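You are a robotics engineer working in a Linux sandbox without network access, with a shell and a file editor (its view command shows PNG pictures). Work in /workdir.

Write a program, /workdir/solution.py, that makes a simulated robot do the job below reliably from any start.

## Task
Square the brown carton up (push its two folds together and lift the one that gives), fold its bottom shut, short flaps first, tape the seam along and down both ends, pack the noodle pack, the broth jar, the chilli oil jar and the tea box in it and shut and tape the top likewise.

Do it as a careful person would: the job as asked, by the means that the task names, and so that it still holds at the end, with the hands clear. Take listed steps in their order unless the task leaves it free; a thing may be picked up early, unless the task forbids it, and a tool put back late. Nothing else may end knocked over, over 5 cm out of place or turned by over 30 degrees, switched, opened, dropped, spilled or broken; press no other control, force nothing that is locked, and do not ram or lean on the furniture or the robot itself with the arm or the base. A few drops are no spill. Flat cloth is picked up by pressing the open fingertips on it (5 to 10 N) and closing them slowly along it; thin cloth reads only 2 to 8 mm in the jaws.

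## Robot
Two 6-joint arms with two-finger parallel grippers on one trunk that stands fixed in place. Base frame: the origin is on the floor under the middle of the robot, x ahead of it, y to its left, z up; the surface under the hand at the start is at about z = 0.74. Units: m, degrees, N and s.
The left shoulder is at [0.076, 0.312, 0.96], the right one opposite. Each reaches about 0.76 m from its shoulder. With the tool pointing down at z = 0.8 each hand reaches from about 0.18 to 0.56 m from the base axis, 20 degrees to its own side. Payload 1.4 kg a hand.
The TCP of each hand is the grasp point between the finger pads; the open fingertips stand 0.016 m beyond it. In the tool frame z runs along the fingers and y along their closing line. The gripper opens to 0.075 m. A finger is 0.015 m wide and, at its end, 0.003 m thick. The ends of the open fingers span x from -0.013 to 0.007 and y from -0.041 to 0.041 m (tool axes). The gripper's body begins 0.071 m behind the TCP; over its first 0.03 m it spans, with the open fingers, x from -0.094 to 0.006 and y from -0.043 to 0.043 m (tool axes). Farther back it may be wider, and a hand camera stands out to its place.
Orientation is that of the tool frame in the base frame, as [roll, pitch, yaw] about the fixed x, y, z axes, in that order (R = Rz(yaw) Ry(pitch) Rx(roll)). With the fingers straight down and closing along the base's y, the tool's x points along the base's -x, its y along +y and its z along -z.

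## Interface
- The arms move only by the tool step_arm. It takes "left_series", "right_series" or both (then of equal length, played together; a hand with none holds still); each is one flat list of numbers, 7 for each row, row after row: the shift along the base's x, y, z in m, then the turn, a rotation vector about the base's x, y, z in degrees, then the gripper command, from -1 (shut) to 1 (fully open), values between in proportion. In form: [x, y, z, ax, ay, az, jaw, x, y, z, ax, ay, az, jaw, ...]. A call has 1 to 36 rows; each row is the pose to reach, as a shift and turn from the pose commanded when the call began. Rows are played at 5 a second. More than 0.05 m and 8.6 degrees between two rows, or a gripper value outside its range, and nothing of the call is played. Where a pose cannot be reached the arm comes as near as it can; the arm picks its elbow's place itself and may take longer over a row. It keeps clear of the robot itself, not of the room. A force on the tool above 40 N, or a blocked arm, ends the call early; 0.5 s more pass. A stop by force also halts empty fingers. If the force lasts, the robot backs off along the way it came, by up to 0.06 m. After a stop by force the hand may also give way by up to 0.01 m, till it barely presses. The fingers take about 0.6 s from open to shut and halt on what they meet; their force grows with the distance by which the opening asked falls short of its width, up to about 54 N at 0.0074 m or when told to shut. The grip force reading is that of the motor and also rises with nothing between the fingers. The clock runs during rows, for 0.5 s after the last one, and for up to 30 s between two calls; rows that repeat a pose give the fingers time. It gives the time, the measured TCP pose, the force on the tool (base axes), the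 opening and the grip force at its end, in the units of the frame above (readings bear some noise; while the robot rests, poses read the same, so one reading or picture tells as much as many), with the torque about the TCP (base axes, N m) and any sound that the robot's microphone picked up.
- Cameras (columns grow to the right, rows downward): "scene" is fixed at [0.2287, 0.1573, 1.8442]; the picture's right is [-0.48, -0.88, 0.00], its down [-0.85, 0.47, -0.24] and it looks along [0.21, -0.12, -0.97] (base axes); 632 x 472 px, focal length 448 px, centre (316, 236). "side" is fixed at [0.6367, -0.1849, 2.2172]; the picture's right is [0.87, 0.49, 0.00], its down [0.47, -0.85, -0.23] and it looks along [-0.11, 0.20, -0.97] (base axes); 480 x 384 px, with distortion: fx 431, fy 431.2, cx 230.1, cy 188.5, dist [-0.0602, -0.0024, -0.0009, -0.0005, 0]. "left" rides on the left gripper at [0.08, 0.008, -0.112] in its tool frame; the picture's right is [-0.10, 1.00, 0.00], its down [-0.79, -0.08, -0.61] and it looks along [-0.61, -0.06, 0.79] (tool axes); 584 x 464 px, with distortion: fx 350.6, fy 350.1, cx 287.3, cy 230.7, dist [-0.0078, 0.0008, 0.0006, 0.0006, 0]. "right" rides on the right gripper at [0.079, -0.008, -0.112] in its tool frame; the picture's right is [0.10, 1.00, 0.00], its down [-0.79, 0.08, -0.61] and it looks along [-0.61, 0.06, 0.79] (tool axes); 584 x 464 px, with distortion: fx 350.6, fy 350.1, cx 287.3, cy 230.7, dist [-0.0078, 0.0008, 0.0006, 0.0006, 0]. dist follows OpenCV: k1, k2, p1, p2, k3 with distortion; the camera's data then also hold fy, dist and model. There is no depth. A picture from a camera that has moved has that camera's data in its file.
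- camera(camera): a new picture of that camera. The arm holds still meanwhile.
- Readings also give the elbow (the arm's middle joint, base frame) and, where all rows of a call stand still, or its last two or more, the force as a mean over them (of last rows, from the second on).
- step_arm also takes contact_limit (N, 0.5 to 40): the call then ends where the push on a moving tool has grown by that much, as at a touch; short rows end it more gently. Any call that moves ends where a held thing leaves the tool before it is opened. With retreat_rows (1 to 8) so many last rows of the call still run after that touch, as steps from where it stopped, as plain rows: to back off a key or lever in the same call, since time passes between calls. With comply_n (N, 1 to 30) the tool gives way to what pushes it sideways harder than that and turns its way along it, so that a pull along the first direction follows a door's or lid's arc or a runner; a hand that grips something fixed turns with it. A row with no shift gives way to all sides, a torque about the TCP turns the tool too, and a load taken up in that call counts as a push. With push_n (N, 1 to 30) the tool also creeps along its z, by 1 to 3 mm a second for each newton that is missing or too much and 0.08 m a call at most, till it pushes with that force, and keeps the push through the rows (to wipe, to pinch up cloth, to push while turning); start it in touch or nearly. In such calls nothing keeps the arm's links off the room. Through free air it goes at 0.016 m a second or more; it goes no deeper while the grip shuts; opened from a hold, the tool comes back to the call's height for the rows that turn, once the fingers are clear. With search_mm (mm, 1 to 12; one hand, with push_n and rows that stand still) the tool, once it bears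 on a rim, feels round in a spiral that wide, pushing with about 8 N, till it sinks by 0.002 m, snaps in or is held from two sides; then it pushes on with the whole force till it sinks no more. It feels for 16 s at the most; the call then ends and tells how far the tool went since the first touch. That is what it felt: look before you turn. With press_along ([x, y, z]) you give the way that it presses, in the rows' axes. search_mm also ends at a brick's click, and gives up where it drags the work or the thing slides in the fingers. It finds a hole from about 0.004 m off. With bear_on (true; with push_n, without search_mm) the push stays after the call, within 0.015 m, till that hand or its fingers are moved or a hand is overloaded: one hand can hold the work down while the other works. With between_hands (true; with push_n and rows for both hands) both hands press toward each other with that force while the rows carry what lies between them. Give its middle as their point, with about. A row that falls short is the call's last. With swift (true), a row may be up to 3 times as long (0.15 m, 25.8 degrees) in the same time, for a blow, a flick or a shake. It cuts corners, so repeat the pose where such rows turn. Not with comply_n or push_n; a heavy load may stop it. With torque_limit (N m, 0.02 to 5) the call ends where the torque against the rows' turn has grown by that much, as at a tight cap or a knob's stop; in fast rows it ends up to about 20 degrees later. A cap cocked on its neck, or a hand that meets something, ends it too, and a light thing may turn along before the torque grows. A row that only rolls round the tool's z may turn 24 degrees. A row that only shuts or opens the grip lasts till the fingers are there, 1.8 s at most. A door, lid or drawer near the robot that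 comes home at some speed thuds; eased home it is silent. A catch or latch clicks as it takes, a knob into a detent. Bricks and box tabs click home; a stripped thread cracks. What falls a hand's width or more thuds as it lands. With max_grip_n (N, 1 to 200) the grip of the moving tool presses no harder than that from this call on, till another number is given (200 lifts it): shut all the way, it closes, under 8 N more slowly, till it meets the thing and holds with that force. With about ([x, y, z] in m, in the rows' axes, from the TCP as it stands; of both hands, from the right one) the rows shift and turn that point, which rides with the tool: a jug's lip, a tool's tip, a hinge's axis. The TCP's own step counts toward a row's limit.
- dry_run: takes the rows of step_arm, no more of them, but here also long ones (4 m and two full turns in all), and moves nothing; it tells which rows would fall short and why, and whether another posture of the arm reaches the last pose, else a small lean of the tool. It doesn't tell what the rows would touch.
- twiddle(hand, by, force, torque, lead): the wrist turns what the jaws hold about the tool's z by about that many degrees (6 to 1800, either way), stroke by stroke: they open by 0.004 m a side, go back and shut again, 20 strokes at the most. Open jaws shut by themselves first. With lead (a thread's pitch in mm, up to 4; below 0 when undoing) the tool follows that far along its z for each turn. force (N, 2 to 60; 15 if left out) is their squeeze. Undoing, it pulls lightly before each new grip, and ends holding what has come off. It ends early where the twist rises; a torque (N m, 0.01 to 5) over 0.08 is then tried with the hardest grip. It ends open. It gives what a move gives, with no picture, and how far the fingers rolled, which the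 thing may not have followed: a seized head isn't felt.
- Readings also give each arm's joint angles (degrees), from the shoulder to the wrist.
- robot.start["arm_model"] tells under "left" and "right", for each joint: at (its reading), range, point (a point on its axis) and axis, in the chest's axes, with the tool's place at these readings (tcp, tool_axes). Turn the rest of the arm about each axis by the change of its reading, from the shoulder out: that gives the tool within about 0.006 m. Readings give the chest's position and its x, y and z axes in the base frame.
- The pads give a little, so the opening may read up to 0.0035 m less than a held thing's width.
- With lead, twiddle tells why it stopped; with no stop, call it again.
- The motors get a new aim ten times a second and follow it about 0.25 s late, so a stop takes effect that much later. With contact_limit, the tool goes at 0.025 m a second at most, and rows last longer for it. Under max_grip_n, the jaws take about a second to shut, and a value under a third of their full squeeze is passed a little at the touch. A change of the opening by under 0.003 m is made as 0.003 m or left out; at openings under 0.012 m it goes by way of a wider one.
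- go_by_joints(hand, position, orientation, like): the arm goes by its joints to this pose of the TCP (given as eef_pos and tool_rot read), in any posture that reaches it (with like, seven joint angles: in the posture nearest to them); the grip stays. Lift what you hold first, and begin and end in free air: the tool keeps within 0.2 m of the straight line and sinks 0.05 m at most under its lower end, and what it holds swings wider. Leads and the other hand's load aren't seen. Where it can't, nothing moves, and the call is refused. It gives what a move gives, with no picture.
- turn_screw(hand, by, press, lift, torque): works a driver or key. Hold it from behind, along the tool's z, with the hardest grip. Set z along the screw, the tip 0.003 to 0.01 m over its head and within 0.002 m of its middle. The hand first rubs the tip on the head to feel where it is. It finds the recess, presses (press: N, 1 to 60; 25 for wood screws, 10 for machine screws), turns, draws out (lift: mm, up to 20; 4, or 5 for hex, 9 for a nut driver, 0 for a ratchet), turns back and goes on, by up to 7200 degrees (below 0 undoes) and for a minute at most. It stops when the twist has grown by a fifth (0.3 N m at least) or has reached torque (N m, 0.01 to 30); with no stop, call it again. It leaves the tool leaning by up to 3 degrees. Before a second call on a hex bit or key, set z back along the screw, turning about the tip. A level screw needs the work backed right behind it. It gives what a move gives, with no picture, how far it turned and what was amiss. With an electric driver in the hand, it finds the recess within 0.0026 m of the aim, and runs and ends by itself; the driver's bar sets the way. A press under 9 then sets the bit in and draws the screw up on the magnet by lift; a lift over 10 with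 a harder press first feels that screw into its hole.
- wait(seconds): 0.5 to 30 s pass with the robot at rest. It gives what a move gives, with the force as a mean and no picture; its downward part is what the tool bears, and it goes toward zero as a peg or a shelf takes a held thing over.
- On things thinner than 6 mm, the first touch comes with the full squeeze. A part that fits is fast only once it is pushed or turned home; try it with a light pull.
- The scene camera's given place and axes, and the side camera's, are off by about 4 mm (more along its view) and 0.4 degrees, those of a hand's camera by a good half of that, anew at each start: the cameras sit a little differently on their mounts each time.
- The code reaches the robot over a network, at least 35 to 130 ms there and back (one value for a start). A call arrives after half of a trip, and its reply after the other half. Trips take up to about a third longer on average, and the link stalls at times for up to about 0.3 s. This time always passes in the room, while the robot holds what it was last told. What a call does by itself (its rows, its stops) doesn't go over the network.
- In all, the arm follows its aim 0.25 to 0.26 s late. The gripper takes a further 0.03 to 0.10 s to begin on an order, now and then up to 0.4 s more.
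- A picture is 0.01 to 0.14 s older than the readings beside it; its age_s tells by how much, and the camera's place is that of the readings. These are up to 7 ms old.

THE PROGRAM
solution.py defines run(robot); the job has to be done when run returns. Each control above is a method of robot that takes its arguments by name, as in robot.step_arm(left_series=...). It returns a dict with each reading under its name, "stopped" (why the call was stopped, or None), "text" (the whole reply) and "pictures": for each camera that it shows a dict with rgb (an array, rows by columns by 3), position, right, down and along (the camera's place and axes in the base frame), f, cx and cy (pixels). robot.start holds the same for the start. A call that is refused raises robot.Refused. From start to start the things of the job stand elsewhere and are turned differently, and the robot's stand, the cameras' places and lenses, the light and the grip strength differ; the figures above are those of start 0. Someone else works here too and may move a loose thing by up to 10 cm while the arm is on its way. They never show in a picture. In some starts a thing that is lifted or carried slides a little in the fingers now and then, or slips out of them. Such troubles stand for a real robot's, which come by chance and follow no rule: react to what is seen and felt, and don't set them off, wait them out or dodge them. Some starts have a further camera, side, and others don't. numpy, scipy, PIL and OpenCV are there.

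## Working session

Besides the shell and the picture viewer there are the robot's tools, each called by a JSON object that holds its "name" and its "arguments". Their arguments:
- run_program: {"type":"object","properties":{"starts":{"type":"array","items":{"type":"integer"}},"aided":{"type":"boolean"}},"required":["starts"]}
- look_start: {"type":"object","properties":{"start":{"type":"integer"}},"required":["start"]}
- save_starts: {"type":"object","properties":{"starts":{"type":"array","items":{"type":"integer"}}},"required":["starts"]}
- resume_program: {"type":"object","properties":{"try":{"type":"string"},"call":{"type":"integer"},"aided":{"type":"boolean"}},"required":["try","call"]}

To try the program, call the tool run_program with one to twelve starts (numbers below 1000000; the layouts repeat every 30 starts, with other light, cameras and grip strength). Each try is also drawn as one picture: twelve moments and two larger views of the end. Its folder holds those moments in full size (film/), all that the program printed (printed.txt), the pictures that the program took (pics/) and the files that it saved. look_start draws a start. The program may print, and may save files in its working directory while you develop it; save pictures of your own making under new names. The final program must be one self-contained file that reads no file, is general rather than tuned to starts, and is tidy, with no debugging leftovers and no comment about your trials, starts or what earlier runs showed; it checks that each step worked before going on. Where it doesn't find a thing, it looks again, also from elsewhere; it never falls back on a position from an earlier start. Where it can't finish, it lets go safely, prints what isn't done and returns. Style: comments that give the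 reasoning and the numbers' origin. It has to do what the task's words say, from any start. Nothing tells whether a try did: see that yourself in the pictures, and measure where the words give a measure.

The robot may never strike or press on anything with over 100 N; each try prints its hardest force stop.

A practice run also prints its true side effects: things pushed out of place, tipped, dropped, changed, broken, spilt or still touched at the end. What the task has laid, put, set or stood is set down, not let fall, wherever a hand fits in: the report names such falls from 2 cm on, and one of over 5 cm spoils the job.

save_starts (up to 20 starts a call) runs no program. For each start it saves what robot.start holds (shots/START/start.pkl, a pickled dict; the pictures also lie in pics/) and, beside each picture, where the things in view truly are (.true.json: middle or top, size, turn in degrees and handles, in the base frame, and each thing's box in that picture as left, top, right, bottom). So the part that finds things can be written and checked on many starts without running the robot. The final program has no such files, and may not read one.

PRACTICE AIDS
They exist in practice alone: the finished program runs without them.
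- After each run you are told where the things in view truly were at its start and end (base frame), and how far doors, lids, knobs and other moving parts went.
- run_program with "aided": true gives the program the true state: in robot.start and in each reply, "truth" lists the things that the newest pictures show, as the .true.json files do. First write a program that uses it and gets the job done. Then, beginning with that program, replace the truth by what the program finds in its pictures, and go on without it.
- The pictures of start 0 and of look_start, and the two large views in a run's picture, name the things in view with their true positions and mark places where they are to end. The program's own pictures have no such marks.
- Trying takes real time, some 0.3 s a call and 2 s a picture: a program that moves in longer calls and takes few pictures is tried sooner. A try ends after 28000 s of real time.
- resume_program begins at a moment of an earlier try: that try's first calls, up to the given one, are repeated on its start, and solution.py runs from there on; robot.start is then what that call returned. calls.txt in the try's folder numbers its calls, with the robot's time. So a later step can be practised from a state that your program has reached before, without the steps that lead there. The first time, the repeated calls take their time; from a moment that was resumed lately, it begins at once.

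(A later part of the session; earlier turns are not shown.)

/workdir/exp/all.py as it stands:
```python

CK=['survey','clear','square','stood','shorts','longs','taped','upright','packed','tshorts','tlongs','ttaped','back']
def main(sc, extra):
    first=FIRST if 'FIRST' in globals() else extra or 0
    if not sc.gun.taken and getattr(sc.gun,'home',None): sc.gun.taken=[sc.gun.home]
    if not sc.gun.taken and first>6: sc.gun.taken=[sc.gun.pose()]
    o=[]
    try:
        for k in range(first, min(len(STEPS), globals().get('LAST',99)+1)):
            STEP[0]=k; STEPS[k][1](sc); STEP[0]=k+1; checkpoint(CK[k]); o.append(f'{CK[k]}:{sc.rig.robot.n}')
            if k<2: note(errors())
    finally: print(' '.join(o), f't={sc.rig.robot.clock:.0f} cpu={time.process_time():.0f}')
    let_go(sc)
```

{"name": "run_program", "arguments": {"starts": [202,203,204,205,206,207,208,209,210,211,212,213]}}

```text
start 202: the program ran to its end; ended at 1285 s after 701 calls; force stops 0; side effects: none; picture: runs/096_start202/film.png
truly, at the start (base frame, m): noodle pack middle [0.42, 0.301, 0.761], turned -169.0 degrees; brown carton inside top [0.432, 0.059, 0.813], turned 147.0 degrees; broth jar middle [0.491, -0.178, 0.773], turned -169.0 degrees; chilli oil jar middle [0.578, -0.185, 0.769], turned 158.0 degrees; tea box middle [0.46, 0.21, 0.77], turned 11.0 degrees; brown carton back bottom flap middle [0.338, 0.17, 0.751], turned to 0.0 degrees (shut 90.0, open 0.0); brown carton back wall middle [0.293, 0.102, 0.751], turned to 178.0 degrees (shut 90.0, open 0.0); brown carton front bottom flap middle [0.455, 0.094, 0.742], turned to 0.0 degrees (shut 90.0, open 0.0); brown carton back top flap middle [0.249, 0.034, 0.751], turned to 0.0 degrees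 (shut 90.0, open 0.0); brown carton left bottom flap middle [0.486, 0.068, 0.748], turned to 0.0 degrees (shut 90.0, open 0.0); red tape gun middle [0.502, -0.317, 0.769], turned -10.0 degrees; brown carton left wall middle [0.444, 0.004, 0.748], turned to 2.0 degrees (shut 90.0, open 0.0); brown carton front top flap middle [0.366, -0.043, 0.742], turned to 0.0 degrees (shut 90.0, open 0.0); brown carton left top flap middle [0.401, -0.061, 0.748], turned to 0.0 degrees (shut 90.0, open 0.0)
truly, at the end (base frame, m): brown carton middle [0.513, 0.027, 0.787], turned -30.0 degrees; red tape gun middle [0.51, -0.317, 0.769], turned -8.0 degrees; brown carton back wall middle [0.437, -0.095, 0.787], turned to 87.4 degrees (shut 90.0, open 0.0); brown carton back top flap middle [0.454, -0.064, 0.833], turned to 90.3 degrees (shut 90.0, open 0.0)
truly, parts that move: brown carton back bottom flap turns from 90 (shut) to 0 (open) degrees: 0 at the start, -15.7 to 90.9 on the way, 90 at the end; brown carton back wall turns from 90 (shut) to 0 (open) degrees: 178 at the start, 45 to 178 on the way, 87.4 at the end; brown carton front bottom flap turns from 90 (shut) to 0 (open) degrees: 0 at the start, 0 to 90.6 on the way, 90 at the end; brown carton back top flap turns from 90 (shut) to 0 (open) degrees: 0 at the start, -1.2 to 90.3 on the way, 90.3 at the end; brown carton left bottom flap turns from 90 (shut) to 0 (open) degrees: 0 at the start, 0 to 162.9 on the way, 89.9 at the end; brown carton left wall turns from 90 (shut) to 0 (open) degrees: 2 at the start, 2 to 135 on the way, 92.6 at the end; brown carton front top flap turns from 90 (shut) to 0 (open) degrees: 0 at the start, -0.1 to 90.4 on the way, 90.3 at the end; brown carton left top flap turns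 from 90 (shut) to 0 (open) degrees: 0 at the start, 0 to 105.9 on the way, 90 at the end

start 203: the program ran to its end; ended at 1227 s after 645 calls; force stops 0; side effects: none; picture: runs/096_start203/film.png
truly, at the start (base frame, m): brown carton middle [0.434, 0.07, 0.742], turned -87.0 degrees; noodle pack middle [0.495, 0.293, 0.761], turned 142.0 degrees; brown carton inside top [0.394, 0.068, 0.813], turned -87.0 degrees; broth jar middle [0.526, -0.237, 0.773], turned 173.0 degrees; chilli oil jar middle [0.43, -0.215, 0.769], turned 142.0 degrees; tea box middle [0.633, 0.274, 0.77], turned 160.0 degrees; red tape gun middle [0.545, -0.396, 0.769], turned 1.0 degrees; brown carton right bottom flap middle [0.366, -0.114, 0.744], turned to -0.0 degrees (shut 90.0, open 0.0); brown carton right wall middle [0.443, -0.11, 0.744], turned to 2.0 degrees (shut 90.0, open 0.0); brown carton back bottom flap middle [0.36, -0.074, 0.751], turned to 0.0 degrees (shut 90.0, open 0.0); brown carton left bottom flap middle [0.354, 0.106, 0.748], turned to 0.0 degrees (shut 90.0, open 0.0)
truly, at the end (base frame, m): brown carton middle [0.524, 0.021, 0.787], turned -31.0 degrees; red tape gun middle [0.543, -0.393, 0.769], turned 3.0 degrees; brown carton back wall middle [0.445, -0.099, 0.787], turned to 87.7 degrees (shut 90.0, open 0.0); brown carton back top flap middle [0.464, -0.068, 0.833], turned to 90.3 degrees (shut 90.0, open 0.0); brown carton left wall middle [0.389, 0.019, 0.787], turned to 92.3 degrees (shut 90.0, open 0.0); brown carton right top flap middle [0.551, -0.077, 0.829], turned to 90.0 degrees (shut 90.0, open 0.0)
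truly, parts that move: brown carton right bottom flap turns from 90 (shut) to 0 (open) degrees: -0 at the start, -0 to 163.1 on the way, 89.7 at the end; brown carton right wall turns from 90 (shut) to 0 (open) degrees: 2 at the start, 2 to 135 on the way, 92.3 at the end; brown carton back bottom flap turns from 90 (shut) to 0 (open) degrees: 0 at the start, -15.8 to 90.9 on the way, 90 at the end; brown carton left bottom flap turns from 90 (shut) to 0 (open) degrees: 0 at the start, 0 to 163 on the way, 89.7 at the end; brown carton left wall turns from 90 (shut) to 0 (open) degrees: 2 at the start, 2 to 135 on the way, 92.3 at the end; brown carton front bottom flap turns from 90 (shut) to 0 (open) degrees: 0 at the start, 0 to 90.6 on the way, 90 at the end; brown carton left top flap turns from 90 (shut) to 0 (open) degrees: 0 at the start, 0 to 106.6 on the way, 90 at the end; brown carton back wall turns from 90 (shut) to 0 (open) degrees: 178 at the start, 45 to 178 on the way, 87.7 at the end

start 204: the program ran to its end; ended at 1242 s after 664 calls; force stops 0; side effects: none; picture: runs/096_start204/film.png
truly, at the start (base frame, m): noodle pack middle [0.442, 0.2, 0.761], turned -12.0 degrees; brown carton inside top [0.498, 0.017, 0.813], turned 176.0 degrees; broth jar middle [0.397, -0.344, 0.773], turned -15.0 degrees; chilli oil jar middle [0.498, -0.303, 0.769], turned -105.0 degrees; tea box middle [0.601, 0.164, 0.77], turned -54.0 degrees; brown carton back top flap middle [0.351, -0.095, 0.751], turned to 0.0 degrees (shut 90.0, open 0.0); brown carton right top flap middle [0.311, -0.089, 0.744], turned to -0.0 degrees (shut 90.0, open 0.0); brown carton right bottom flap middle [0.321, 0.066, 0.744], turned to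 -0.0 degrees (shut 90.0, open 0.0); brown carton back bottom flap middle [0.361, 0.067, 0.751], turned to 0.0 degrees (shut 90.0, open 0.0); brown carton back wall middle [0.356, -0.014, 0.751], turned to 178.0 degrees (shut 90.0, open 0.0); brown carton right wall middle [0.316, -0.011, 0.744], turned to 2.0 degrees (shut 90.0, open 0.0); brown carton front top flap middle [0.491, -0.104, 0.742], turned to 0.0 degrees (shut 90.0, open 0.0); brown carton front bottom flap middle [0.501, 0.058, 0.742], turned to 0.0 degrees (shut 90.0, open 0.0); brown carton left top flap middle [0.531, -0.102, 0.748], turned to 0.0 degrees (shut 90.0, open 0.0); brown carton left bottom flap middle [0.54, 0.052, 0.748], turned to 0.0 degrees (shut 90.0, open 0.0); brown carton left wall middle [0.536, -0.025, 0.748], turned to 2.0 degrees (shut 90.0, open 0.0)
truly, at the end (base frame, m): brown carton middle [0.516, 0.02, 0.787], turned -30.0 degrees; red tape gun middle [0.457, -0.511, 0.769], turned 18.0 degrees; brown carton back wall middle [0.439, -0.102, 0.787], turned to 87.9 degrees (shut 90.0, open 0.0); brown carton back top flap middle [0.457, -0.071, 0.833], turned to 90.3 degrees (shut 90.0, open 0.0); brown carton right top flap middle [0.544, -0.078, 0.829], turned to 90.0 degrees (shut 90.0, open 0.0); brown carton left top flap middle [0.411, -0.004, 0.829], turned to 90.0 degrees (shut 90.0, open 0.0)
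truly, parts that move: brown carton back top flap turns from 90 (shut) to 0 (open) degrees: 0 at the start, -0.1 to 90.3 on the way, 90.3 at the end; brown carton right top flap turns from 90 (shut) to 0 (open) degrees: -0 at the start, -1.5 to 105.2 on the way, 90 at the end; brown carton right bottom flap turns from 90 (shut) to 0 (open) degrees: -0 at the start, -0 to 162.6 on the way, 89.7 at the end; brown carton back bottom flap turns from 90 (shut) to 0 (open) degrees: 0 at the start, -16.7 to 90.9 on the way, 90 at the end; brown carton back wall turns from 90 (shut) to 0 (open) degrees: 178 at the start, 45 to 178 on the way, 87.9 at the end; brown carton right wall turns from 90 (shut) to 0 (open) degrees: 2 at the start, 2 to 96 on the way, 92.1 at the end; brown carton front top flap turns from 90 (shut) to 0 (open) degrees: 0 at the start, -0.4 to 90.4 on the way, 90.3 at the end; brown carton front bottom flap turns from 90 (shut) to 0 (open) degrees: 0 at the start, -0.1 to 90.6 on the way, 90 at the end

start 205: the program ran to its end; ended at 1304 s after 725 calls; force stops 0; side effects: none; picture: runs/096_start205/film.png
truly, at the start (base frame, m): noodle pack middle [0.607, 0.41, 0.761], turned -171.0 degrees; brown carton inside top [0.514, 0.191, 0.813], turned -152.0 degrees; broth jar middle [0.579, -0.122, 0.773], turned -8.0 degrees; chilli oil jar middle [0.659, -0.085, 0.769], turned 111.0 degrees; tea box middle [0.407, 0.381, 0.77], turned -34.0 degrees; brown carton back bottom flap middle [0.371, 0.161, 0.751], turned to 0.0 degrees (shut 90.0, open 0.0); brown carton right bottom flap middle [0.338, 0.139, 0.744], turned to -0.0 degrees (shut 90.0, open 0.0); brown carton front bottom flap middle [0.494, 0.228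, 0.742], turned to 0.0 degrees (shut 90.0, open 0.0); brown carton back wall middle [0.41, 0.09, 0.751], turned to 178.0 degrees (shut 90.0, open 0.0); brown carton right wall middle [0.375, 0.071, 0.744], turned to 2.0 degrees (shut 90.0, open 0.0); brown carton left bottom flap middle [0.531, 0.244, 0.748], turned to 0.0 degrees (shut 90.0, open 0.0); brown carton left wall middle [0.568, 0.176, 0.748], turned to 2.0 degrees (shut 90.0, open 0.0); brown carton back top flap middle [0.449, 0.018, 0.751], turned to 0.0 degrees (shut 90.0, open 0.0); brown carton right top flap middle [0.412, 0.003, 0.744], turned to -0.0 degrees (shut 90.0, open 0.0); red tape gun middle [0.6, -0.364, 0.769], turned 29.0 degrees; brown carton front top flap middle [0.572, 0.085, 0.742], turned to 0.0 degrees (shut 90.0, open 0.0)
truly, at the end (base frame, m): brown carton middle [0.499, 0.01, 0.787], turned -25.0 degrees; noodle pack middle [0.465, -0.027, 0.767], turned 154.0 degrees; brown carton inside top [0.468, -0.055, 0.748], turned -25.0 degrees; broth jar middle [0.545, -0.097, 0.78], turned 36.0 degrees; chilli oil jar middle [0.477, -0.099, 0.774], turned 66.0 degrees; tea box middle [0.417, -0.071, 0.777], turned -26.0 degrees; brown carton back top flap middle [0.444, -0.123, 0.869], turned to 0.8 degrees (shut 90.0, open 0.0); brown carton back wall middle [0.444, -0.123, 0.787], turned to 92.7 degrees (shut 90.0, open 0.0); red tape gun middle [0.595, -0.36, 0.769], turned 29.0 degrees; brown carton right top flap middle [0.541, -0.091, 0.84], turned to 72.2 degrees (shut 90.0, open 0.0); brown carton left top flap middle [0.403, -0.023, 0.831], turned to 87.6 degrees (shut 90.0, open 0.0); brown carton back bottom flap middle [0.459, -0.091, 0.742], turned to 90.0 degrees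 (shut 90.0, open 0.0)
truly, parts that move: brown carton back bottom flap turns from 90 (shut) to 0 (open) degrees: 0 at the start, -16.2 to 90.9 on the way, 90 at the end; brown carton right bottom flap turns from 90 (shut) to 0 (open) degrees: -0 at the start, -0 to 162.4 on the way, 89.7 at the end; brown carton front bottom flap turns from 90 (shut) to 0 (open) degrees: 0 at the start, -1 to 90.6 on the way, 90 at the end; brown carton back wall turns from 90 (shut) to 0 (open) degrees: 178 at the start, 45 to 178 on the way, 92.7 at the end; brown carton right wall turns from 90 (shut) to 0 (open) degrees: 2 at the start, 2 to 91.9 on the way, 87.3 at the end; brown carton left bottom flap turns from 90 (shut) to 0 (open) degrees: 0 at the start, 0 to 162.5 on the way, 89.7 at the end; brown carton left wall turns from 90 (shut) to 0 (open) degrees: 2 at the start, 2 to 135 on the way, 87.3 at the end; brown carton back top flap turns from 90 (shut) to 0 (open) degrees: 0 at the start, -2.8 to 4.5 on the way, 0.8 at the end
Stopped, because the long flaps do not stay folded. Not done: fold the long top flaps; tape the top; put the tape gun back

start 206: the program ran to its end; ended at 1237 s after 684 calls; force stops 0; side effects: none; picture: runs/096_start206/film.png
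truly, at the start (base frame, m): brown carton middle [0.513, 0.089, 0.742], turned -101.0 degrees; noodle pack middle [0.298, 0.135, 0.761], turned 180.0 degrees; brown carton inside top [0.474, 0.097, 0.813], turned -101.0 degrees; broth jar middle [0.579, -0.252, 0.773], turned -99.0 degrees; chilli oil jar middle [0.675, -0.073, 0.769], turned 12.0 degrees; tea box middle [0.539, 0.291, 0.77], turned 117.0 degrees; brown carton left bottom flap middle [0.445, 0.144, 0.748], turned to 0.0 degrees (shut 90.0, open 0.0); brown carton front bottom flap middle [0.433, 0.105, 0.742], turned to 0.0 degrees (shut 90.0, open 0.0); brown carton left wall middle [0.521, 0.128, 0.748], turned to 2.0 degrees (shut 90.0, open 0.0); brown carton back bottom flap middle [0.406, -0.032, 0.751], turned to 0.0 degrees (shut 90.0, open 0.0); brown carton left top flap middle [0.597, 0.113, 0.748], turned to 0.0 degrees (shut 90.0, open 0.0); brown carton front top flap middle [0.593, 0.073, 0.742], turned to 0.0 degrees (shut 90.0, open 0.0); brown carton back wall middle [0.485, -0.048, 0.751], turned to 178.0 degrees (shut 90.0, open 0.0); brown carton right bottom flap middle [0.402, -0.072, 0.744], turned to -0.0 degrees (shut 90.0, open 0.0); brown carton right wall middle [0.477, -0.088, 0.744], turned to 2.0 degrees (shut 90.0, open 0.0); red tape gun middle [0.573, -0.375, 0.769], turned 5.0 degrees
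truly, at the end (base frame, m): brown carton middle [0.523, 0.022, 0.787], turned -31.0 degrees; red tape gun middle [0.577, -0.373, 0.769], turned 4.0 degrees; brown carton back wall middle [0.444, -0.098, 0.787], turned to 87.8 degrees (shut 90.0, open 0.0); brown carton back top flap middle [0.463, -0.067, 0.833], turned to 90.3 degrees (shut 90.0, open 0.0)
truly, parts that move: brown carton left bottom flap turns from 90 (shut) to 0 (open) degrees: 0 at the start, 0 to 163.1 on the way, 89.7 at the end; brown carton front bottom flap turns from 90 (shut) to 0 (open) degrees: 0 at the start, -0.1 to 90.6 on the way, 90 at the end; brown carton left wall turns from 90 (shut) to 0 (open) degrees: 2 at the start, 2 to 135 on the way, 92.2 at the end; brown carton back bottom flap turns from 90 (shut) to 0 (open) degrees: 0 at the start, -16.9 to 90.9 on the way, 90 at the end; brown carton left top flap turns from 90 (shut) to 0 (open) degrees: 0 at the start, 0 to 105.8 on the way, 90 at the end; brown carton front top flap turns from 90 (shut) to 0 (open) degrees: 0 at the start, 0 to 90.4 on the way, 90.3 at the end; brown carton back wall turns from 90 (shut) to 0 (open) degrees: 178 at the start, 45 to 178 on the way, 87.8 at the end; brown carton right bottom flap turns from 90 (shut) to 0 (open) degrees: -0 at the start, -0 to 164 on the way, 89.8 at the end

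start 207: the program ran to its end; ended at 1274 s after 685 calls; force stops 0; side effects: none; picture: runs/096_start207/film.png
truly, at the start (base frame, m): brown carton middle [0.508, 0.064, 0.742], turned -73.0 degrees; noodle pack middle [0.597, 0.342, 0.761], turned 18.0 degrees; brown carton inside top [0.47, 0.052, 0.813], turned -73.0 degrees; broth jar middle [0.367, -0.214, 0.773], turned -168.0 degrees; chilli oil jar middle [0.756, -0.259, 0.769], turned -105.0 degrees; tea box middle [0.431, 0.233, 0.77], turned 24.0 degrees; brown carton left bottom flap middle [0.422, 0.08, 0.748], turned to 0.0 degrees (shut 90.0, open 0.0); brown carton left wall middle [0.496, 0.102, 0.748], turned to 2.0 degrees (shut 90.0, open 0.0); brown carton front bottom flap middle [0.43, 0.04, 0.742], turned to 0.0 degrees (shut 90.0, open 0.0); brown carton left top flap middle [0.57, 0.125, 0.748], turned to 0.0 degrees (shut 90.0, open 0.0); brown carton front top flap middle [0.586, 0.088, 0.742], turned to 0.0 degrees (shut 90.0, open 0.0); brown carton back bottom flap middle [0.471, -0.094, 0.751], turned to 0.0 degrees (shut 90.0, open 0.0); brown carton back wall middle [0.549, -0.07, 0.751], turned to 178.0 degrees (shut 90.0, open 0.0); brown carton right bottom flap middle [0.487, -0.131, 0.744], turned to -0.0 degrees (shut 90.0, open 0.0); brown carton back top flap middle [0.627, -0.046, 0.751], turned to 0.0 degrees (shut 90.0, open 0.0)
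truly, at the end (base frame, m): brown carton middle [0.523, 0.02, 0.787], turned -33.0 degrees; brown carton back wall middle [0.442, -0.099, 0.787], turned to 88.2 degrees (shut 90.0, open 0.0); brown carton back top flap middle [0.461, -0.069, 0.833], turned to 90.3 degrees (shut 90.0, open 0.0); brown carton right top flap middle [0.547, -0.08, 0.829], turned to 90.0 degrees (shut 90.0, open 0.0); brown carton left top flap middle [0.418, 0.0, 0.829], turned to 90.0 degrees (shut 90.0, open 0.0)
truly, parts that move: brown carton left bottom flap turns from 90 (shut) to 0 (open) degrees: 0 at the start, 0 to 162.8 on the way, 89.7 at the end; brown carton left wall turns from 90 (shut) to 0 (open) degrees: 2 at the start, 2 to 135 on the way, 91.8 at the end; brown carton front bottom flap turns from 90 (shut) to 0 (open) degrees: 0 at the start, -0.6 to 90.7 on the way, 90 at the end; brown carton left top flap turns from 90 (shut) to 0 (open) degrees: 0 at the start, 0 to 106.5 on the way, 90 at the end; brown carton front top flap turns from 90 (shut) to 0 (open) degrees: 0 at the start, -0.1 to 90.4 on the way, 90.3 at the end; brown carton back bottom flap turns from 90 (shut) to 0 (open) degrees: 0 at the start, -13 to 90.9 on the way, 90 at the end; brown carton back wall turns from 90 (shut) to 0 (open) degrees: 178 at the start, 45 to 178 on the way, 88.2 at the end; brown carton right bottom flap turns from 90 (shut) to 0 (open) degrees: -0 at the start, -0.1 to 163 on the way, 89.8 at the end

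start 208: the program ran to its end; ended at 1485 s after 845 calls; force stops 0; side effects: none; picture: runs/096_start208/film.png
truly, at the start (base frame, m): noodle pack middle [0.497, 0.446, 0.761], turned 63.0 degrees; brown carton inside top [0.484, 0.146, 0.813], turned 165.0 degrees; broth jar middle [0.688, -0.145, 0.773], turned -163.0 degrees; chilli oil jar middle [0.721, -0.06, 0.769], turned 75.0 degrees; tea box middle [0.615, 0.413, 0.77], turned -171.0 degrees; red tape gun middle [0.529, -0.328, 0.769], turned 28.0 degrees; brown carton right bottom flap middle [0.321, 0.23, 0.744], turned to -0.0 degrees (shut 90.0, open 0.0); brown carton back bottom flap middle [0.361, 0.223, 0.751], turned to 0.0 degrees (shut 90.0, open 0.0); brown carton back wall middle [0.339, 0.145, 0.751], turned to 178.0 degrees (shut 90.0, open 0.0)
truly, at the end (base frame, m): brown carton middle [0.525, 0.025, 0.787], turned -30.0 degrees; red tape gun middle [0.524, -0.32, 0.769], turned 29.0 degrees; brown carton back wall middle [0.447, -0.096, 0.787], turned to 87.5 degrees (shut 90.0, open 0.0); brown carton back top flap middle [0.465, -0.065, 0.833], turned to 90.3 degrees (shut 90.0, open 0.0); brown carton right top flap middle [0.553, -0.072, 0.829], turned to 90.0 degrees (shut 90.0, open 0.0); brown carton left top flap middle [0.419, 0.002, 0.829], turned to 90.0 degrees (shut 90.0, open 0.0)
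truly, parts that move: brown carton right bottom flap turns from 90 (shut) to 0 (open) degrees: -0 at the start, -0 to 162.7 on the way, 89.7 at the end; brown carton back bottom flap turns from 90 (shut) to 0 (open) degrees: 0 at the start, -17.6 to 90.9 on the way, 90 at the end; brown carton back wall turns from 90 (shut) to 0 (open) degrees: 178 at the start, 45 to 178 on the way, 87.5 at the end; brown carton front bottom flap turns from 90 (shut) to 0 (open) degrees: 0 at the start, 0 to 90.6 on the way, 90 at the end; brown carton left bottom flap turns from 90 (shut) to 0 (open) degrees: 0 at the start, 0 to 163.1 on the way, 89.9 at the end; brown carton back top flap turns from 90 (shut) to 0 (open) degrees: 0 at the start, -10.1 to 90.3 on the way, 90.3 at the end; brown carton left wall turns from 90 (shut) to 0 (open) degrees: 2 at the start, 2 to 135 on the way, 92.5 at the end; brown carton front top flap turns from 90 (shut) to 0 (open) degrees: 0 at the start, 0 to 90.4 on the way, 90.3 at the end

start 209: the program ran to its end; ended at 1321 s after 717 calls; force stops 0; side effects: none; picture: runs/096_start209/film.png
truly, at the start (base frame, m): brown carton middle [0.448, 0.18, 0.742], turned -100.0 degrees; noodle pack middle [0.396, 0.482, 0.761], turned 91.0 degrees; brown carton inside top [0.409, 0.187, 0.813], turned -100.0 degrees; broth jar middle [0.554, -0.112, 0.773], turned -133.0 degrees; chilli oil jar middle [0.678, -0.159, 0.769], turned -139.0 degrees; tea box middle [0.578, 0.423, 0.77], turned -141.0 degrees; brown carton left bottom flap middle [0.378, 0.233, 0.748], turned to 0.0 degrees (shut 90.0, open 0.0); brown carton front bottom flap middle [0.368, 0.194, 0.742], turned to 0.0 degrees (shut 90.0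, open 0.0); brown carton left wall middle [0.455, 0.22, 0.748], turned to 2.0 degrees (shut 90.0, open 0.0); red tape gun middle [0.472, -0.356, 0.769], turned 17.0 degrees; brown carton back bottom flap middle [0.344, 0.056, 0.751], turned to 0.0 degrees (shut 90.0, open 0.0); brown carton left top flap middle [0.531, 0.207, 0.748], turned to 0.0 degrees (shut 90.0, open 0.0); brown carton back wall middle [0.424, 0.042, 0.751], turned to 178.0 degrees (shut 90.0, open 0.0); brown carton right bottom flap middle [0.341, 0.016, 0.744], turned to -0.0 degrees (shut 90.0, open 0.0); brown carton front top flap middle [0.528, 0.167, 0.742], turned to 0.0 degrees (shut 90.0, open 0.0); brown carton right wall middle [0.417, 0.003, 0.744], turned to 2.0 degrees (shut 90.0, open 0.0)
truly, at the end (base frame, m): brown carton middle [0.514, 0.024, 0.787], turned -31.0 degrees; red tape gun middle [0.49, -0.356, 0.769], turned 18.0 degrees; brown carton back wall middle [0.445, -0.102, 0.787], turned to 92.7 degrees (shut 90.0, open 0.0); brown carton back top flap middle [0.463, -0.072, 0.833], turned to 90.3 degrees (shut 90.0, open 0.0); brown carton right top flap middle [0.543, -0.08, 0.829], turned to 90.0 degrees (shut 90.0, open 0.0)
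truly, parts that move: brown carton left bottom flap turns from 90 (shut) to 0 (open) degrees: 0 at the start, 0 to 162.9 on the way, 89.7 at the end; brown carton front bottom flap turns from 90 (shut) to 0 (open) degrees: 0 at the start, 0 to 90.6 on the way, 90 at the end; brown carton left wall turns from 90 (shut) to 0 (open) degrees: 2 at the start, 2 to 135 on the way, 87.3 at the end; brown carton back bottom flap turns from 90 (shut) to 0 (open) degrees: 0 at the start, -16.1 to 90.9 on the way, 90 at the end; brown carton left top flap turns from 90 (shut) to 0 (open) degrees: 0 at the start, 0 to 106.7 on the way, 90 at the end; brown carton back wall turns from 90 (shut) to 0 (open) degrees: 178 at the start, 45 to 178 on the way, 92.7 at the end; brown carton right bottom flap turns from 90 (shut) to 0 (open) degrees: -0 at the start, -0.1 to 163.9 on the way, 89.7 at the end; brown carton front top flap turns from 90 (shut) to 0 (open) degrees: 0 at the start, 0 to 90.4 on the way, 90.3 at the end

start 210: the program ran to its end; ended at 1262 s after 673 calls; force stops 0; side effects: none; picture: runs/096_start210/film.png
truly, at the start (base frame, m): brown carton middle [0.494, 0.032, 0.742], turned -79.0 degrees; noodle pack middle [0.526, 0.315, 0.761], turned 98.0 degrees; brown carton inside top [0.455, 0.024, 0.813], turned -79.0 degrees; broth jar middle [0.611, -0.252, 0.773], turned -84.0 degrees; chilli oil jar middle [0.682, -0.185, 0.769], turned -12.0 degrees; tea box middle [0.739, 0.296, 0.77], turned -172.0 degrees; red tape gun middle [0.588, -0.437, 0.769], turned -8.0 degrees; brown carton right bottom flap middle [0.453, -0.16, 0.744], turned to -0.0 degrees (shut 90.0, open 0.0); brown carton back bottom flap middle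 [0.441, -0.121, 0.751], turned to 0.0 degrees (shut 90.0, open 0.0)
truly, at the end (base frame, m): brown carton middle [0.521, 0.018, 0.787], turned -30.0 degrees; brown carton back wall middle [0.443, -0.103, 0.787], turned to 87.5 degrees (shut 90.0, open 0.0); brown carton back top flap middle [0.461, -0.072, 0.833], turned to 90.3 degrees (shut 90.0, open 0.0); red tape gun middle [0.595, -0.434, 0.769], turned -7.0 degrees; brown carton right top flap middle [0.549, -0.079, 0.829], turned to 90.0 degrees (shut 90.0, open 0.0); brown carton left top flap middle [0.416, -0.005, 0.829], turned to 90.0 degrees (shut 90.0, open 0.0)
truly, parts that move: brown carton right bottom flap turns from 90 (shut) to 0 (open) degrees: -0 at the start, -0.1 to 163.9 on the way, 89.7 at the end; brown carton back bottom flap turns from 90 (shut) to 0 (open) degrees: 0 at the start, -15.1 to 90.9 on the way, 90 at the end; brown carton left bottom flap turns from 90 (shut) to 0 (open) degrees: 0 at the start, 0 to 162.7 on the way, 89.7 at the end; brown carton front bottom flap turns from 90 (shut) to 0 (open) degrees: 0 at the start, 0 to 90.6 on the way, 90 at the end; brown carton left wall turns from 90 (shut) to 0 (open) degrees: 2 at the start, 2 to 135 on the way, 92.5 at the end; brown carton left top flap turns from 90 (shut) to 0 (open) degrees: 0 at the start, 0 to 106.7 on the way, 90 at the end; brown carton front top flap turns from 90 (shut) to 0 (open) degrees: 0 at the start, -0.4 to 90.4 on the way, 90.3 at the end; brown carton back wall turns from 90 (shut) to 0 (open) degrees: 178 at the start, 45 to 178 on the way, 87.5 at the end

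start 211: the program ran to its end; ended at 1415 s after 771 calls; force stops 1, the hardest at 40 N; side effects: none; picture: runs/096_start211/film.png
truly, at the start (base frame, m): brown carton middle [0.444, 0.194, 0.742], turned 22.0 degrees; noodle pack middle [0.727, 0.392, 0.761], turned 137.0 degrees; brown carton inside top [0.459, 0.157, 0.813], turned 22.0 degrees; broth jar middle [0.602, -0.006, 0.773], turned -91.0 degrees; chilli oil jar middle [0.483, -0.045, 0.769], turned -54.0 degrees; tea box middle [0.422, 0.391, 0.77], turned 138.0 degrees; brown carton left top flap middle [0.378, 0.25, 0.748], turned to 0.0 degrees (shut 90.0, open 0.0); brown carton front top flap middle [0.413, 0.269, 0.742], turned to 0.0 degrees (shut 90.0, open 0.0); red tape gun middle [0.438, -0.26, 0.769], turned 15.0 degrees; brown carton left wall middle [0.407, 0.179, 0.748], turned to 2.0 degrees (shut 90.0, open 0.0); brown carton back top flap middle [0.543, 0.322, 0.751], turned to 0.0 degrees (shut 90.0, open 0.0); brown carton back wall middle [0.574, 0.246, 0.751], turned to 178.0 degrees (shut 90.0, open 0.0); brown carton left bottom flap middle [0.436, 0.107, 0.748], turned to 0.0 degrees (shut 90.0, open 0.0); brown carton front bottom flap middle [0.475, 0.118, 0.742], turned to 0.0 degrees (shut 90.0, open 0.0); brown carton back bottom flap middle [0.604, 0.171, 0.751], turned to 0.0 degrees (shut 90.0, open 0.0); brown carton right bottom flap middle [0.64, 0.19, 0.744], turned to -0.0 degrees (shut 90.0, open 0.0)
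truly, at the end (base frame, m): brown carton middle [0.518, 0.031, 0.787], turned -30.0 degrees; red tape gun middle [0.443, -0.255, 0.769], turned 16.0 degrees; brown carton back wall middle [0.441, -0.09, 0.787], turned to 87.7 degrees (shut 90.0, open 0.0); brown carton back top flap middle [0.459, -0.059, 0.833], turned to 90.3 degrees (shut 90.0, open 0.0); brown carton left wall middle [0.383, 0.027, 0.787], turned to 92.3 degrees (shut 90.0, open 0.0); brown carton left top flap middle [0.413, 0.007, 0.829], turned to 90.0 degrees (shut 90.0, open 0.0)
truly, parts that move: brown carton left top flap turns from 90 (shut) to 0 (open) degrees: 0 at the start, 0 to 106.7 on the way, 90 at the end; brown carton front top flap turns from 90 (shut) to 0 (open) degrees: 0 at the start, -0.8 to 90.3 on the way, 90.3 at the end; brown carton left wall turns from 90 (shut) to 0 (open) degrees: 2 at the start, 2 to 135 on the way, 92.3 at the end; brown carton back top flap turns from 90 (shut) to 0 (open) degrees: 0 at the start, -0.1 to 90.3 on the way, 90.3 at the end; brown carton back wall turns from 90 (shut) to 0 (open) degrees: 178 at the start, 45 to 178 on the way, 87.7 at the end; brown carton left bottom flap turns from 90 (shut) to 0 (open) degrees: 0 at the start, 0 to 164.3 on the way, 89.7 at the end; brown carton front bottom flap turns from 90 (shut) to 0 (open) degrees: 0 at the start, 0 to 90.6 on the way, 90 at the end; brown carton back bottom flap turns from 90 (shut) to 0 (open) degrees: 0 at the start, -16.5 to 91 on the way, 90 at the end

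start 212: the program ran to its end; ended at 1283 s after 703 calls; force stops 0; side effects: none; picture: runs/096_start212/film.png
truly, at the start (base frame, m): noodle pack middle [0.349, 0.302, 0.761], turned -29.0 degrees; brown carton inside top [0.525, 0.131, 0.813], turned -168.0 degrees; broth jar middle [0.391, -0.212, 0.773], turned 45.0 degrees; chilli oil jar middle [0.572, -0.156, 0.769], turned 159.0 degrees; tea box middle [0.475, 0.293, 0.77], turned -59.0 degrees; brown carton right top flap middle [0.372, -0.019, 0.744], turned to -0.0 degrees (shut 90.0, open 0.0); brown carton right wall middle [0.356, 0.056, 0.744], turned to 2.0 degrees (shut 90.0, open 0.0); brown carton back bottom flap middle [0.379, 0.144, 0.751], turned to 0.0 degrees (shut 90.0, open 0.0); brown carton back top flap middle [0.412, -0.015, 0.751], turned to 0.0 degrees (shut 90.0, open 0.0); brown carton right bottom flap middle [0.341, 0.132, 0.744], turned to -0.0 degrees (shut 90.0, open 0.0); brown carton back wall middle [0.396, 0.064, 0.751], turned to 178.0 degrees (shut 90.0, open 0.0); brown carton front bottom flap middle [0.516, 0.172, 0.742], turned to 0.0 degrees (shut 90.0, open 0.0); brown carton left bottom flap middle [0.556, 0.177, 0.748], turned to 0.0 degrees (shut 90.0, open 0.0); brown carton front top flap middle [0.549, 0.013, 0.742], turned to 0.0 degrees (shut 90.0, open 0.0); brown carton left wall middle [0.572, 0.101, 0.748], turned to 2.0 degrees (shut 90.0, open 0.0); brown carton left top flap middle [0.588, 0.025, 0.748], turned to 0.0 degrees (shut 90.0, open 0.0)
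truly, at the end (base frame, m): brown carton middle [0.523, 0.021, 0.787], turned -31.0 degrees; brown carton back wall middle [0.444, -0.099, 0.787], turned to 87.4 degrees (shut 90.0, open 0.0); brown carton back top flap middle [0.462, -0.069, 0.833], turned to 90.3 degrees (shut 90.0, open 0.0); brown carton right top flap middle [0.55, -0.077, 0.829], turned to 90.0 degrees (shut 90.0, open 0.0); brown carton left top flap middle [0.417, -0.002, 0.829], turned to 90.0 degrees (shut 90.0, open 0.0)
truly, parts that move: brown carton right top flap turns from 90 (shut) to 0 (open) degrees: -0 at the start, -0.1 to 105.2 on the way, 90 at the end; brown carton right wall turns from 90 (shut) to 0 (open) degrees: 2 at the start, 2 to 135 on the way, 92.6 at the end; brown carton back bottom flap turns from 90 (shut) to 0 (open) degrees: 0 at the start, -15.7 to 90.9 on the way, 90 at the end; brown carton back top flap turns from 90 (shut) to 0 (open) degrees: 0 at the start, -1.3 to 90.3 on the way, 90.3 at the end; brown carton right bottom flap turns from 90 (shut) to 0 (open) degrees: -0 at the start, -0.1 to 162.2 on the way, 89.7 at the end; brown carton back wall turns from 90 (shut) to 0 (open) degrees: 178 at the start, 45 to 178 on the way, 87.4 at the end; brown carton front bottom flap turns from 90 (shut) to 0 (open) degrees: 0 at the start, 0 to 90.6 on the way, 90 at the end; brown carton left bottom flap turns from 90 (shut) to 0 (open) degrees: 0 at the start, 0 to 162 on the way, 89.7 at the end

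start 213: the program ran to its end; ended at 1173 s after 608 calls; force stops 0; side effects: none; picture: runs/096_start213/film.png
truly, at the start (base frame, m): brown carton middle [0.527, 0.05, 0.742], turned -95.0 degrees; noodle pack middle [0.467, 0.253, 0.761], turned -17.0 degrees; brown carton inside top [0.488, 0.054, 0.813], turned -95.0 degrees; broth jar middle [0.461, -0.228, 0.773], turned 58.0 degrees; chilli oil jar middle [0.689, -0.001, 0.769], turned 162.0 degrees; tea box middle [0.668, 0.295, 0.77], turned -159.0 degrees; brown carton back bottom flap middle [0.435, -0.083, 0.751], turned to 0.0 degrees (shut 90.0, open 0.0); brown carton right bottom flap middle [0.436, -0.123, 0.744], turned to -0.0 degrees (shut 90.0, open 0.0); brown carton front bottom flap middle [0.446, 0.057, 0.742], turned to 0.0 degrees (shut 90.0, open 0.0); brown carton left bottom flap middle [0.453, 0.097, 0.748], turned to 0.0 degrees (shut 90.0, open 0.0); brown carton back wall middle [0.516, -0.089, 0.751], turned to 178.0 degrees (shut 90.0, open 0.0); brown carton left wall middle [0.53, 0.09, 0.748], turned to 2.0 degrees (shut 90.0, open 0.0); brown carton back top flap middle [0.597, -0.095, 0.751], turned to 0.0 degrees (shut 90.0, open 0.0); brown carton left top flap middle [0.607, 0.084, 0.748], turned to 0.0 degrees (shut 90.0, open 0.0); brown carton front top flap middle [0.608, 0.044, 0.742], turned to 0.0 degrees (shut 90.0, open 0.0)
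truly, at the end (base frame, m): brown carton middle [0.523, 0.025, 0.787], turned -31.0 degrees; brown carton back wall middle [0.445, -0.096, 0.787], turned to 88.0 degrees (shut 90.0, open 0.0); brown carton back top flap middle [0.463, -0.065, 0.833], turned to 90.3 degrees (shut 90.0, open 0.0)
truly, parts that move: brown carton back bottom flap turns from 90 (shut) to 0 (open) degrees: 0 at the start, -16.2 to 90.9 on the way, 90 at the end; brown carton right bottom flap turns from 90 (shut) to 0 (open) degrees: -0 at the start, -0.1 to 163.4 on the way, 89.7 at the end; brown carton front bottom flap turns from 90 (shut) to 0 (open) degrees: 0 at the start, 0 to 90.7 on the way, 90 at the end; brown carton left bottom flap turns from 90 (shut) to 0 (open) degrees: 0 at the start, 0 to 163.1 on the way, 89.8 at the end; brown carton back wall turns from 90 (shut) to 0 (open) degrees: 178 at the start, 45 to 178 on the way, 88 at the end; brown carton left wall turns from 90 (shut) to 0 (open) degrees: 2 at the start, 2 to 135 on the way, 92 at the end; brown carton back top flap turns from 90 (shut) to 0 (open) degrees: 0 at the start, -0.8 to 90.3 on the way, 90.3 at the end; brown carton left top flap turns from 90 (shut) to 0 (open) degrees: 0 at the start, 0 to 106.5 on the way, 90 at the end
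```

```bash
cd /workdir; ls runs/096_start205 runs/096_start205/film; ls runs/096_start205/pics | grep png | wc -l; ls runs/096_start205/pics | grep png | tail -42 | tr '\n' ' '; grep -v "step_arm$\|camera$\|wait$" runs/096_start2*/calls.txt | cut -c1-200 | head -30
```

```text
runs/096_start205:
calls.txt
film
film.png
pics
printed.txt
solution.py

runs/096_start205/film:
00_0s.png
01_101s.png
02_229s.png
03_423s.png
04_561s.png
05_678s.png
06_862s.png
07_945s.png
08_1040s.png
09_1132s.png
10_1225s.png
11_1304s.png
160
514_side.png 519_scene.png 520_side.png 534_side.png 551_side.png 552_scene.png 553_side.png 554_scene.png 564_right.png 565_side.png 591_left.png 592_scene.png 605_left.png 606_scene.png 620_side.png 621_scene.png 627_side.png 628_scene.png 629_side.png 630_scene.png 638_left.png 639_right.png 648_left.png 649_right.png 672_scene.png 673_side.png 674_scene.png 675_side.png 684_left.png 685_right.png 696_left.png 697_right.png 721_scene.png 722_side.png 723_scene.png 724_side.png 732_left.png 733_right.png 742_left.png 743_right.png 765_scene.png 766_side.png runs/096_start205/calls.txt:583 1061.9 s go_by_joints
runs/096_start205/calls.txt:584 1062.7 s go_by_joints
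```

View /workdir/runs/096_start205/film.png

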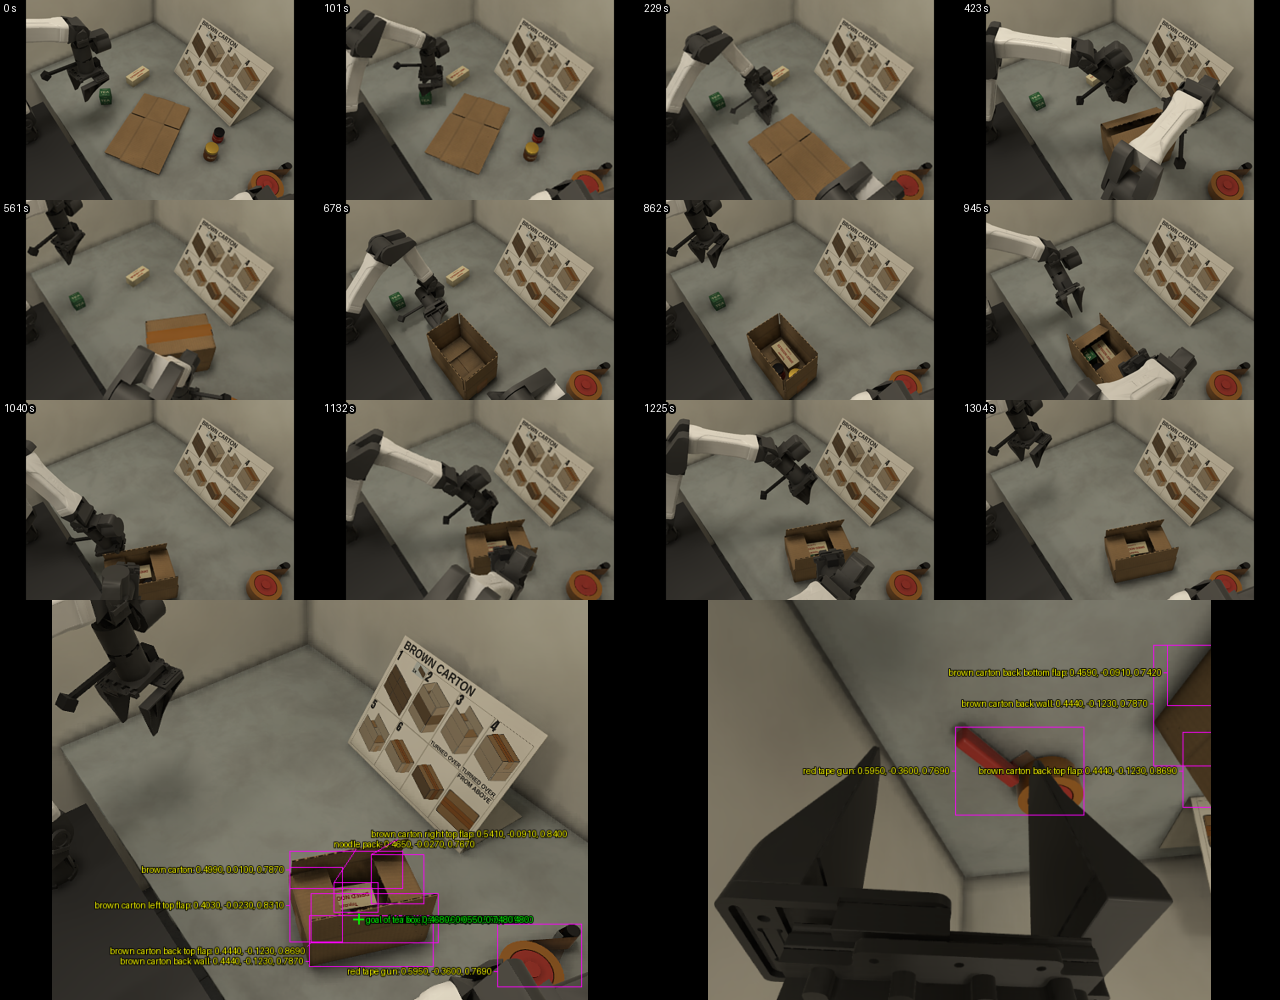

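```bash
cd /workdir && sed -n '560,625p' runs/096_start205/calls.txt | awk '{printf "%s:%s%s ", $1,$2,substr($4,1,1)}'; python3 - <<'E'
import cv2,numpy as np,glob
fs=['565_side','591_left','592_scene','605_left','606_scene','620_side','621_scene','628_scene','630_scene','638_left','639_right','672_scene']
ims=[]
for f in fs:
    i=cv2.imread(f'/workdir/runs/096_start205/pics/{f}.png'); i=cv2.resize((255*(i/255.)**.75).astype(np.uint8),(420,320)); cv2.putText(i,f,(4,18),0,.6,(0,255,255),2); ims.append(i)
cv2.imwrite('/workdir/dev/img/m.png',np.vstack([np.hstack(ims[k:k+4]) for k in range(0,12,4)]))
E
```

```text
560:1033.2s 561:1034.3s 562:1035.9s 563:1037.9s 564:1039.9s 565:1040.0c 566:1040.1c 567:1042.5s 568:1043.7s 569:1044.9s 570:1046.1s 571:1047.3s 572:1048.7s 573:1050.1s 574:1051.5s 575:1052.9s 576:1054.2s 577:1055.8s 578:1057.8s 579:1059.8s 580:1059.9c 581:1060.0c 582:1061.1s 583:1061.9g 584:1062.7g 585:1071.3w 586:1074.1s 587:1074.2c 588:1074.3c 589:1074.7c 590:1074.8c 591:1082.2s 592:1083.5s 593:1084.7s 594:1087.3s 595:1090.9s 596:1092.3s 597:1094.1s 598:1094.2c 599:1094.3c 600:1097.0s 601:1098.2s 602:1099.4s 603:1102.0s 604:1103.8s 605:1105.2s 606:1106.6s 607:1108.3s 608:1108.5c 609:1108.5c 610:1116.1s 611:1117.3s 612:1118.5s 613:1120.9s 614:1121.9s 615:1123.1s 616:1124.7s 617:1126.2s 618:1127.4s 619:1128.6s 620:1129.6s 621:1130.6s 622:1131.6s 623:1132.6s 624:1133.6s 625:1134.6s 
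```

View /workdir/dev/img/m.png

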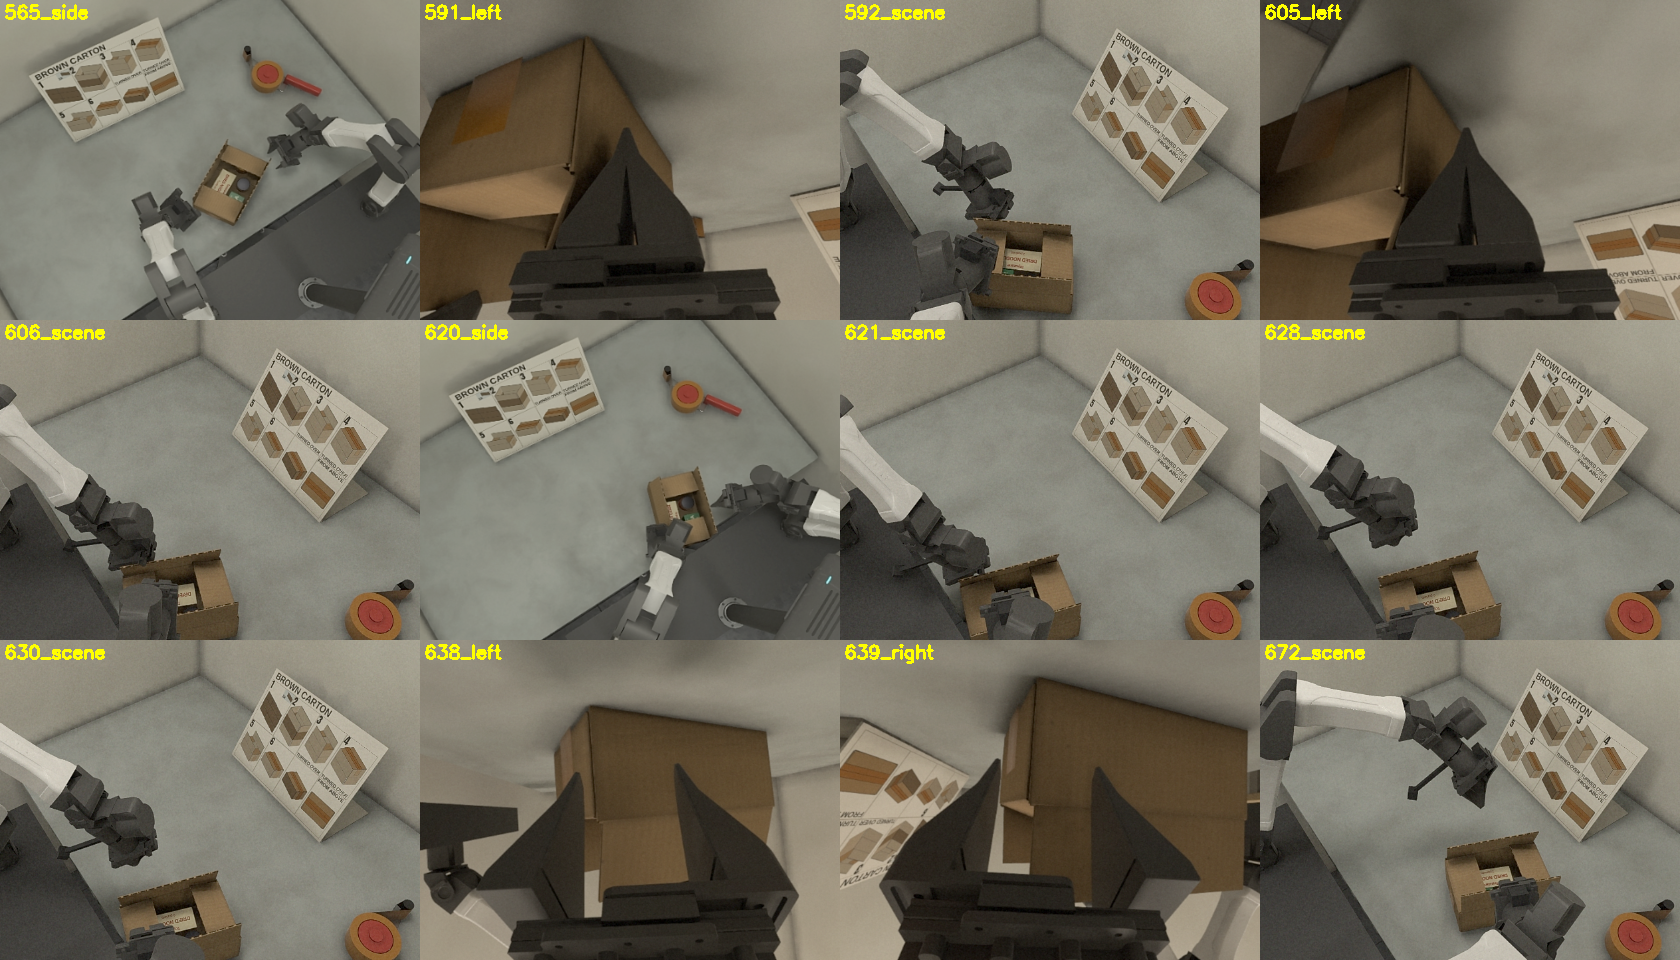

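```bash
cd /workdir && ./mk all.py && grep -n "note(\|TRACE" src/i_fold.py | cut -c1-220
```

```text
37:            note('glimpse', cstate())
98:        TRACE.append(f'{now:.0f}:{load:.1f}'+''.join(f'/{h.force@out:.0f},{h.force[2]:.0f}' for h in push if h not in flaps)); note(*[np.round(x,1) for h in push for x in (h.force,1000*(h.at-h.aim))],cstate().split('s
112:    note(*TRACE); TRACE.clear()
153:        note(cstate())
234:    nshow('heel',right); note(cstate())
237:    nshow('bar',right); note(cstate());
240:        nshow(f'far {angle:.0f}'); note(cstate())
254:    nshow('hop'); note(cstate())
256:    nshow(f'far {angle:.0f}'); note(cstate())
276:        note(cstate())
286:TRACE=[]
```

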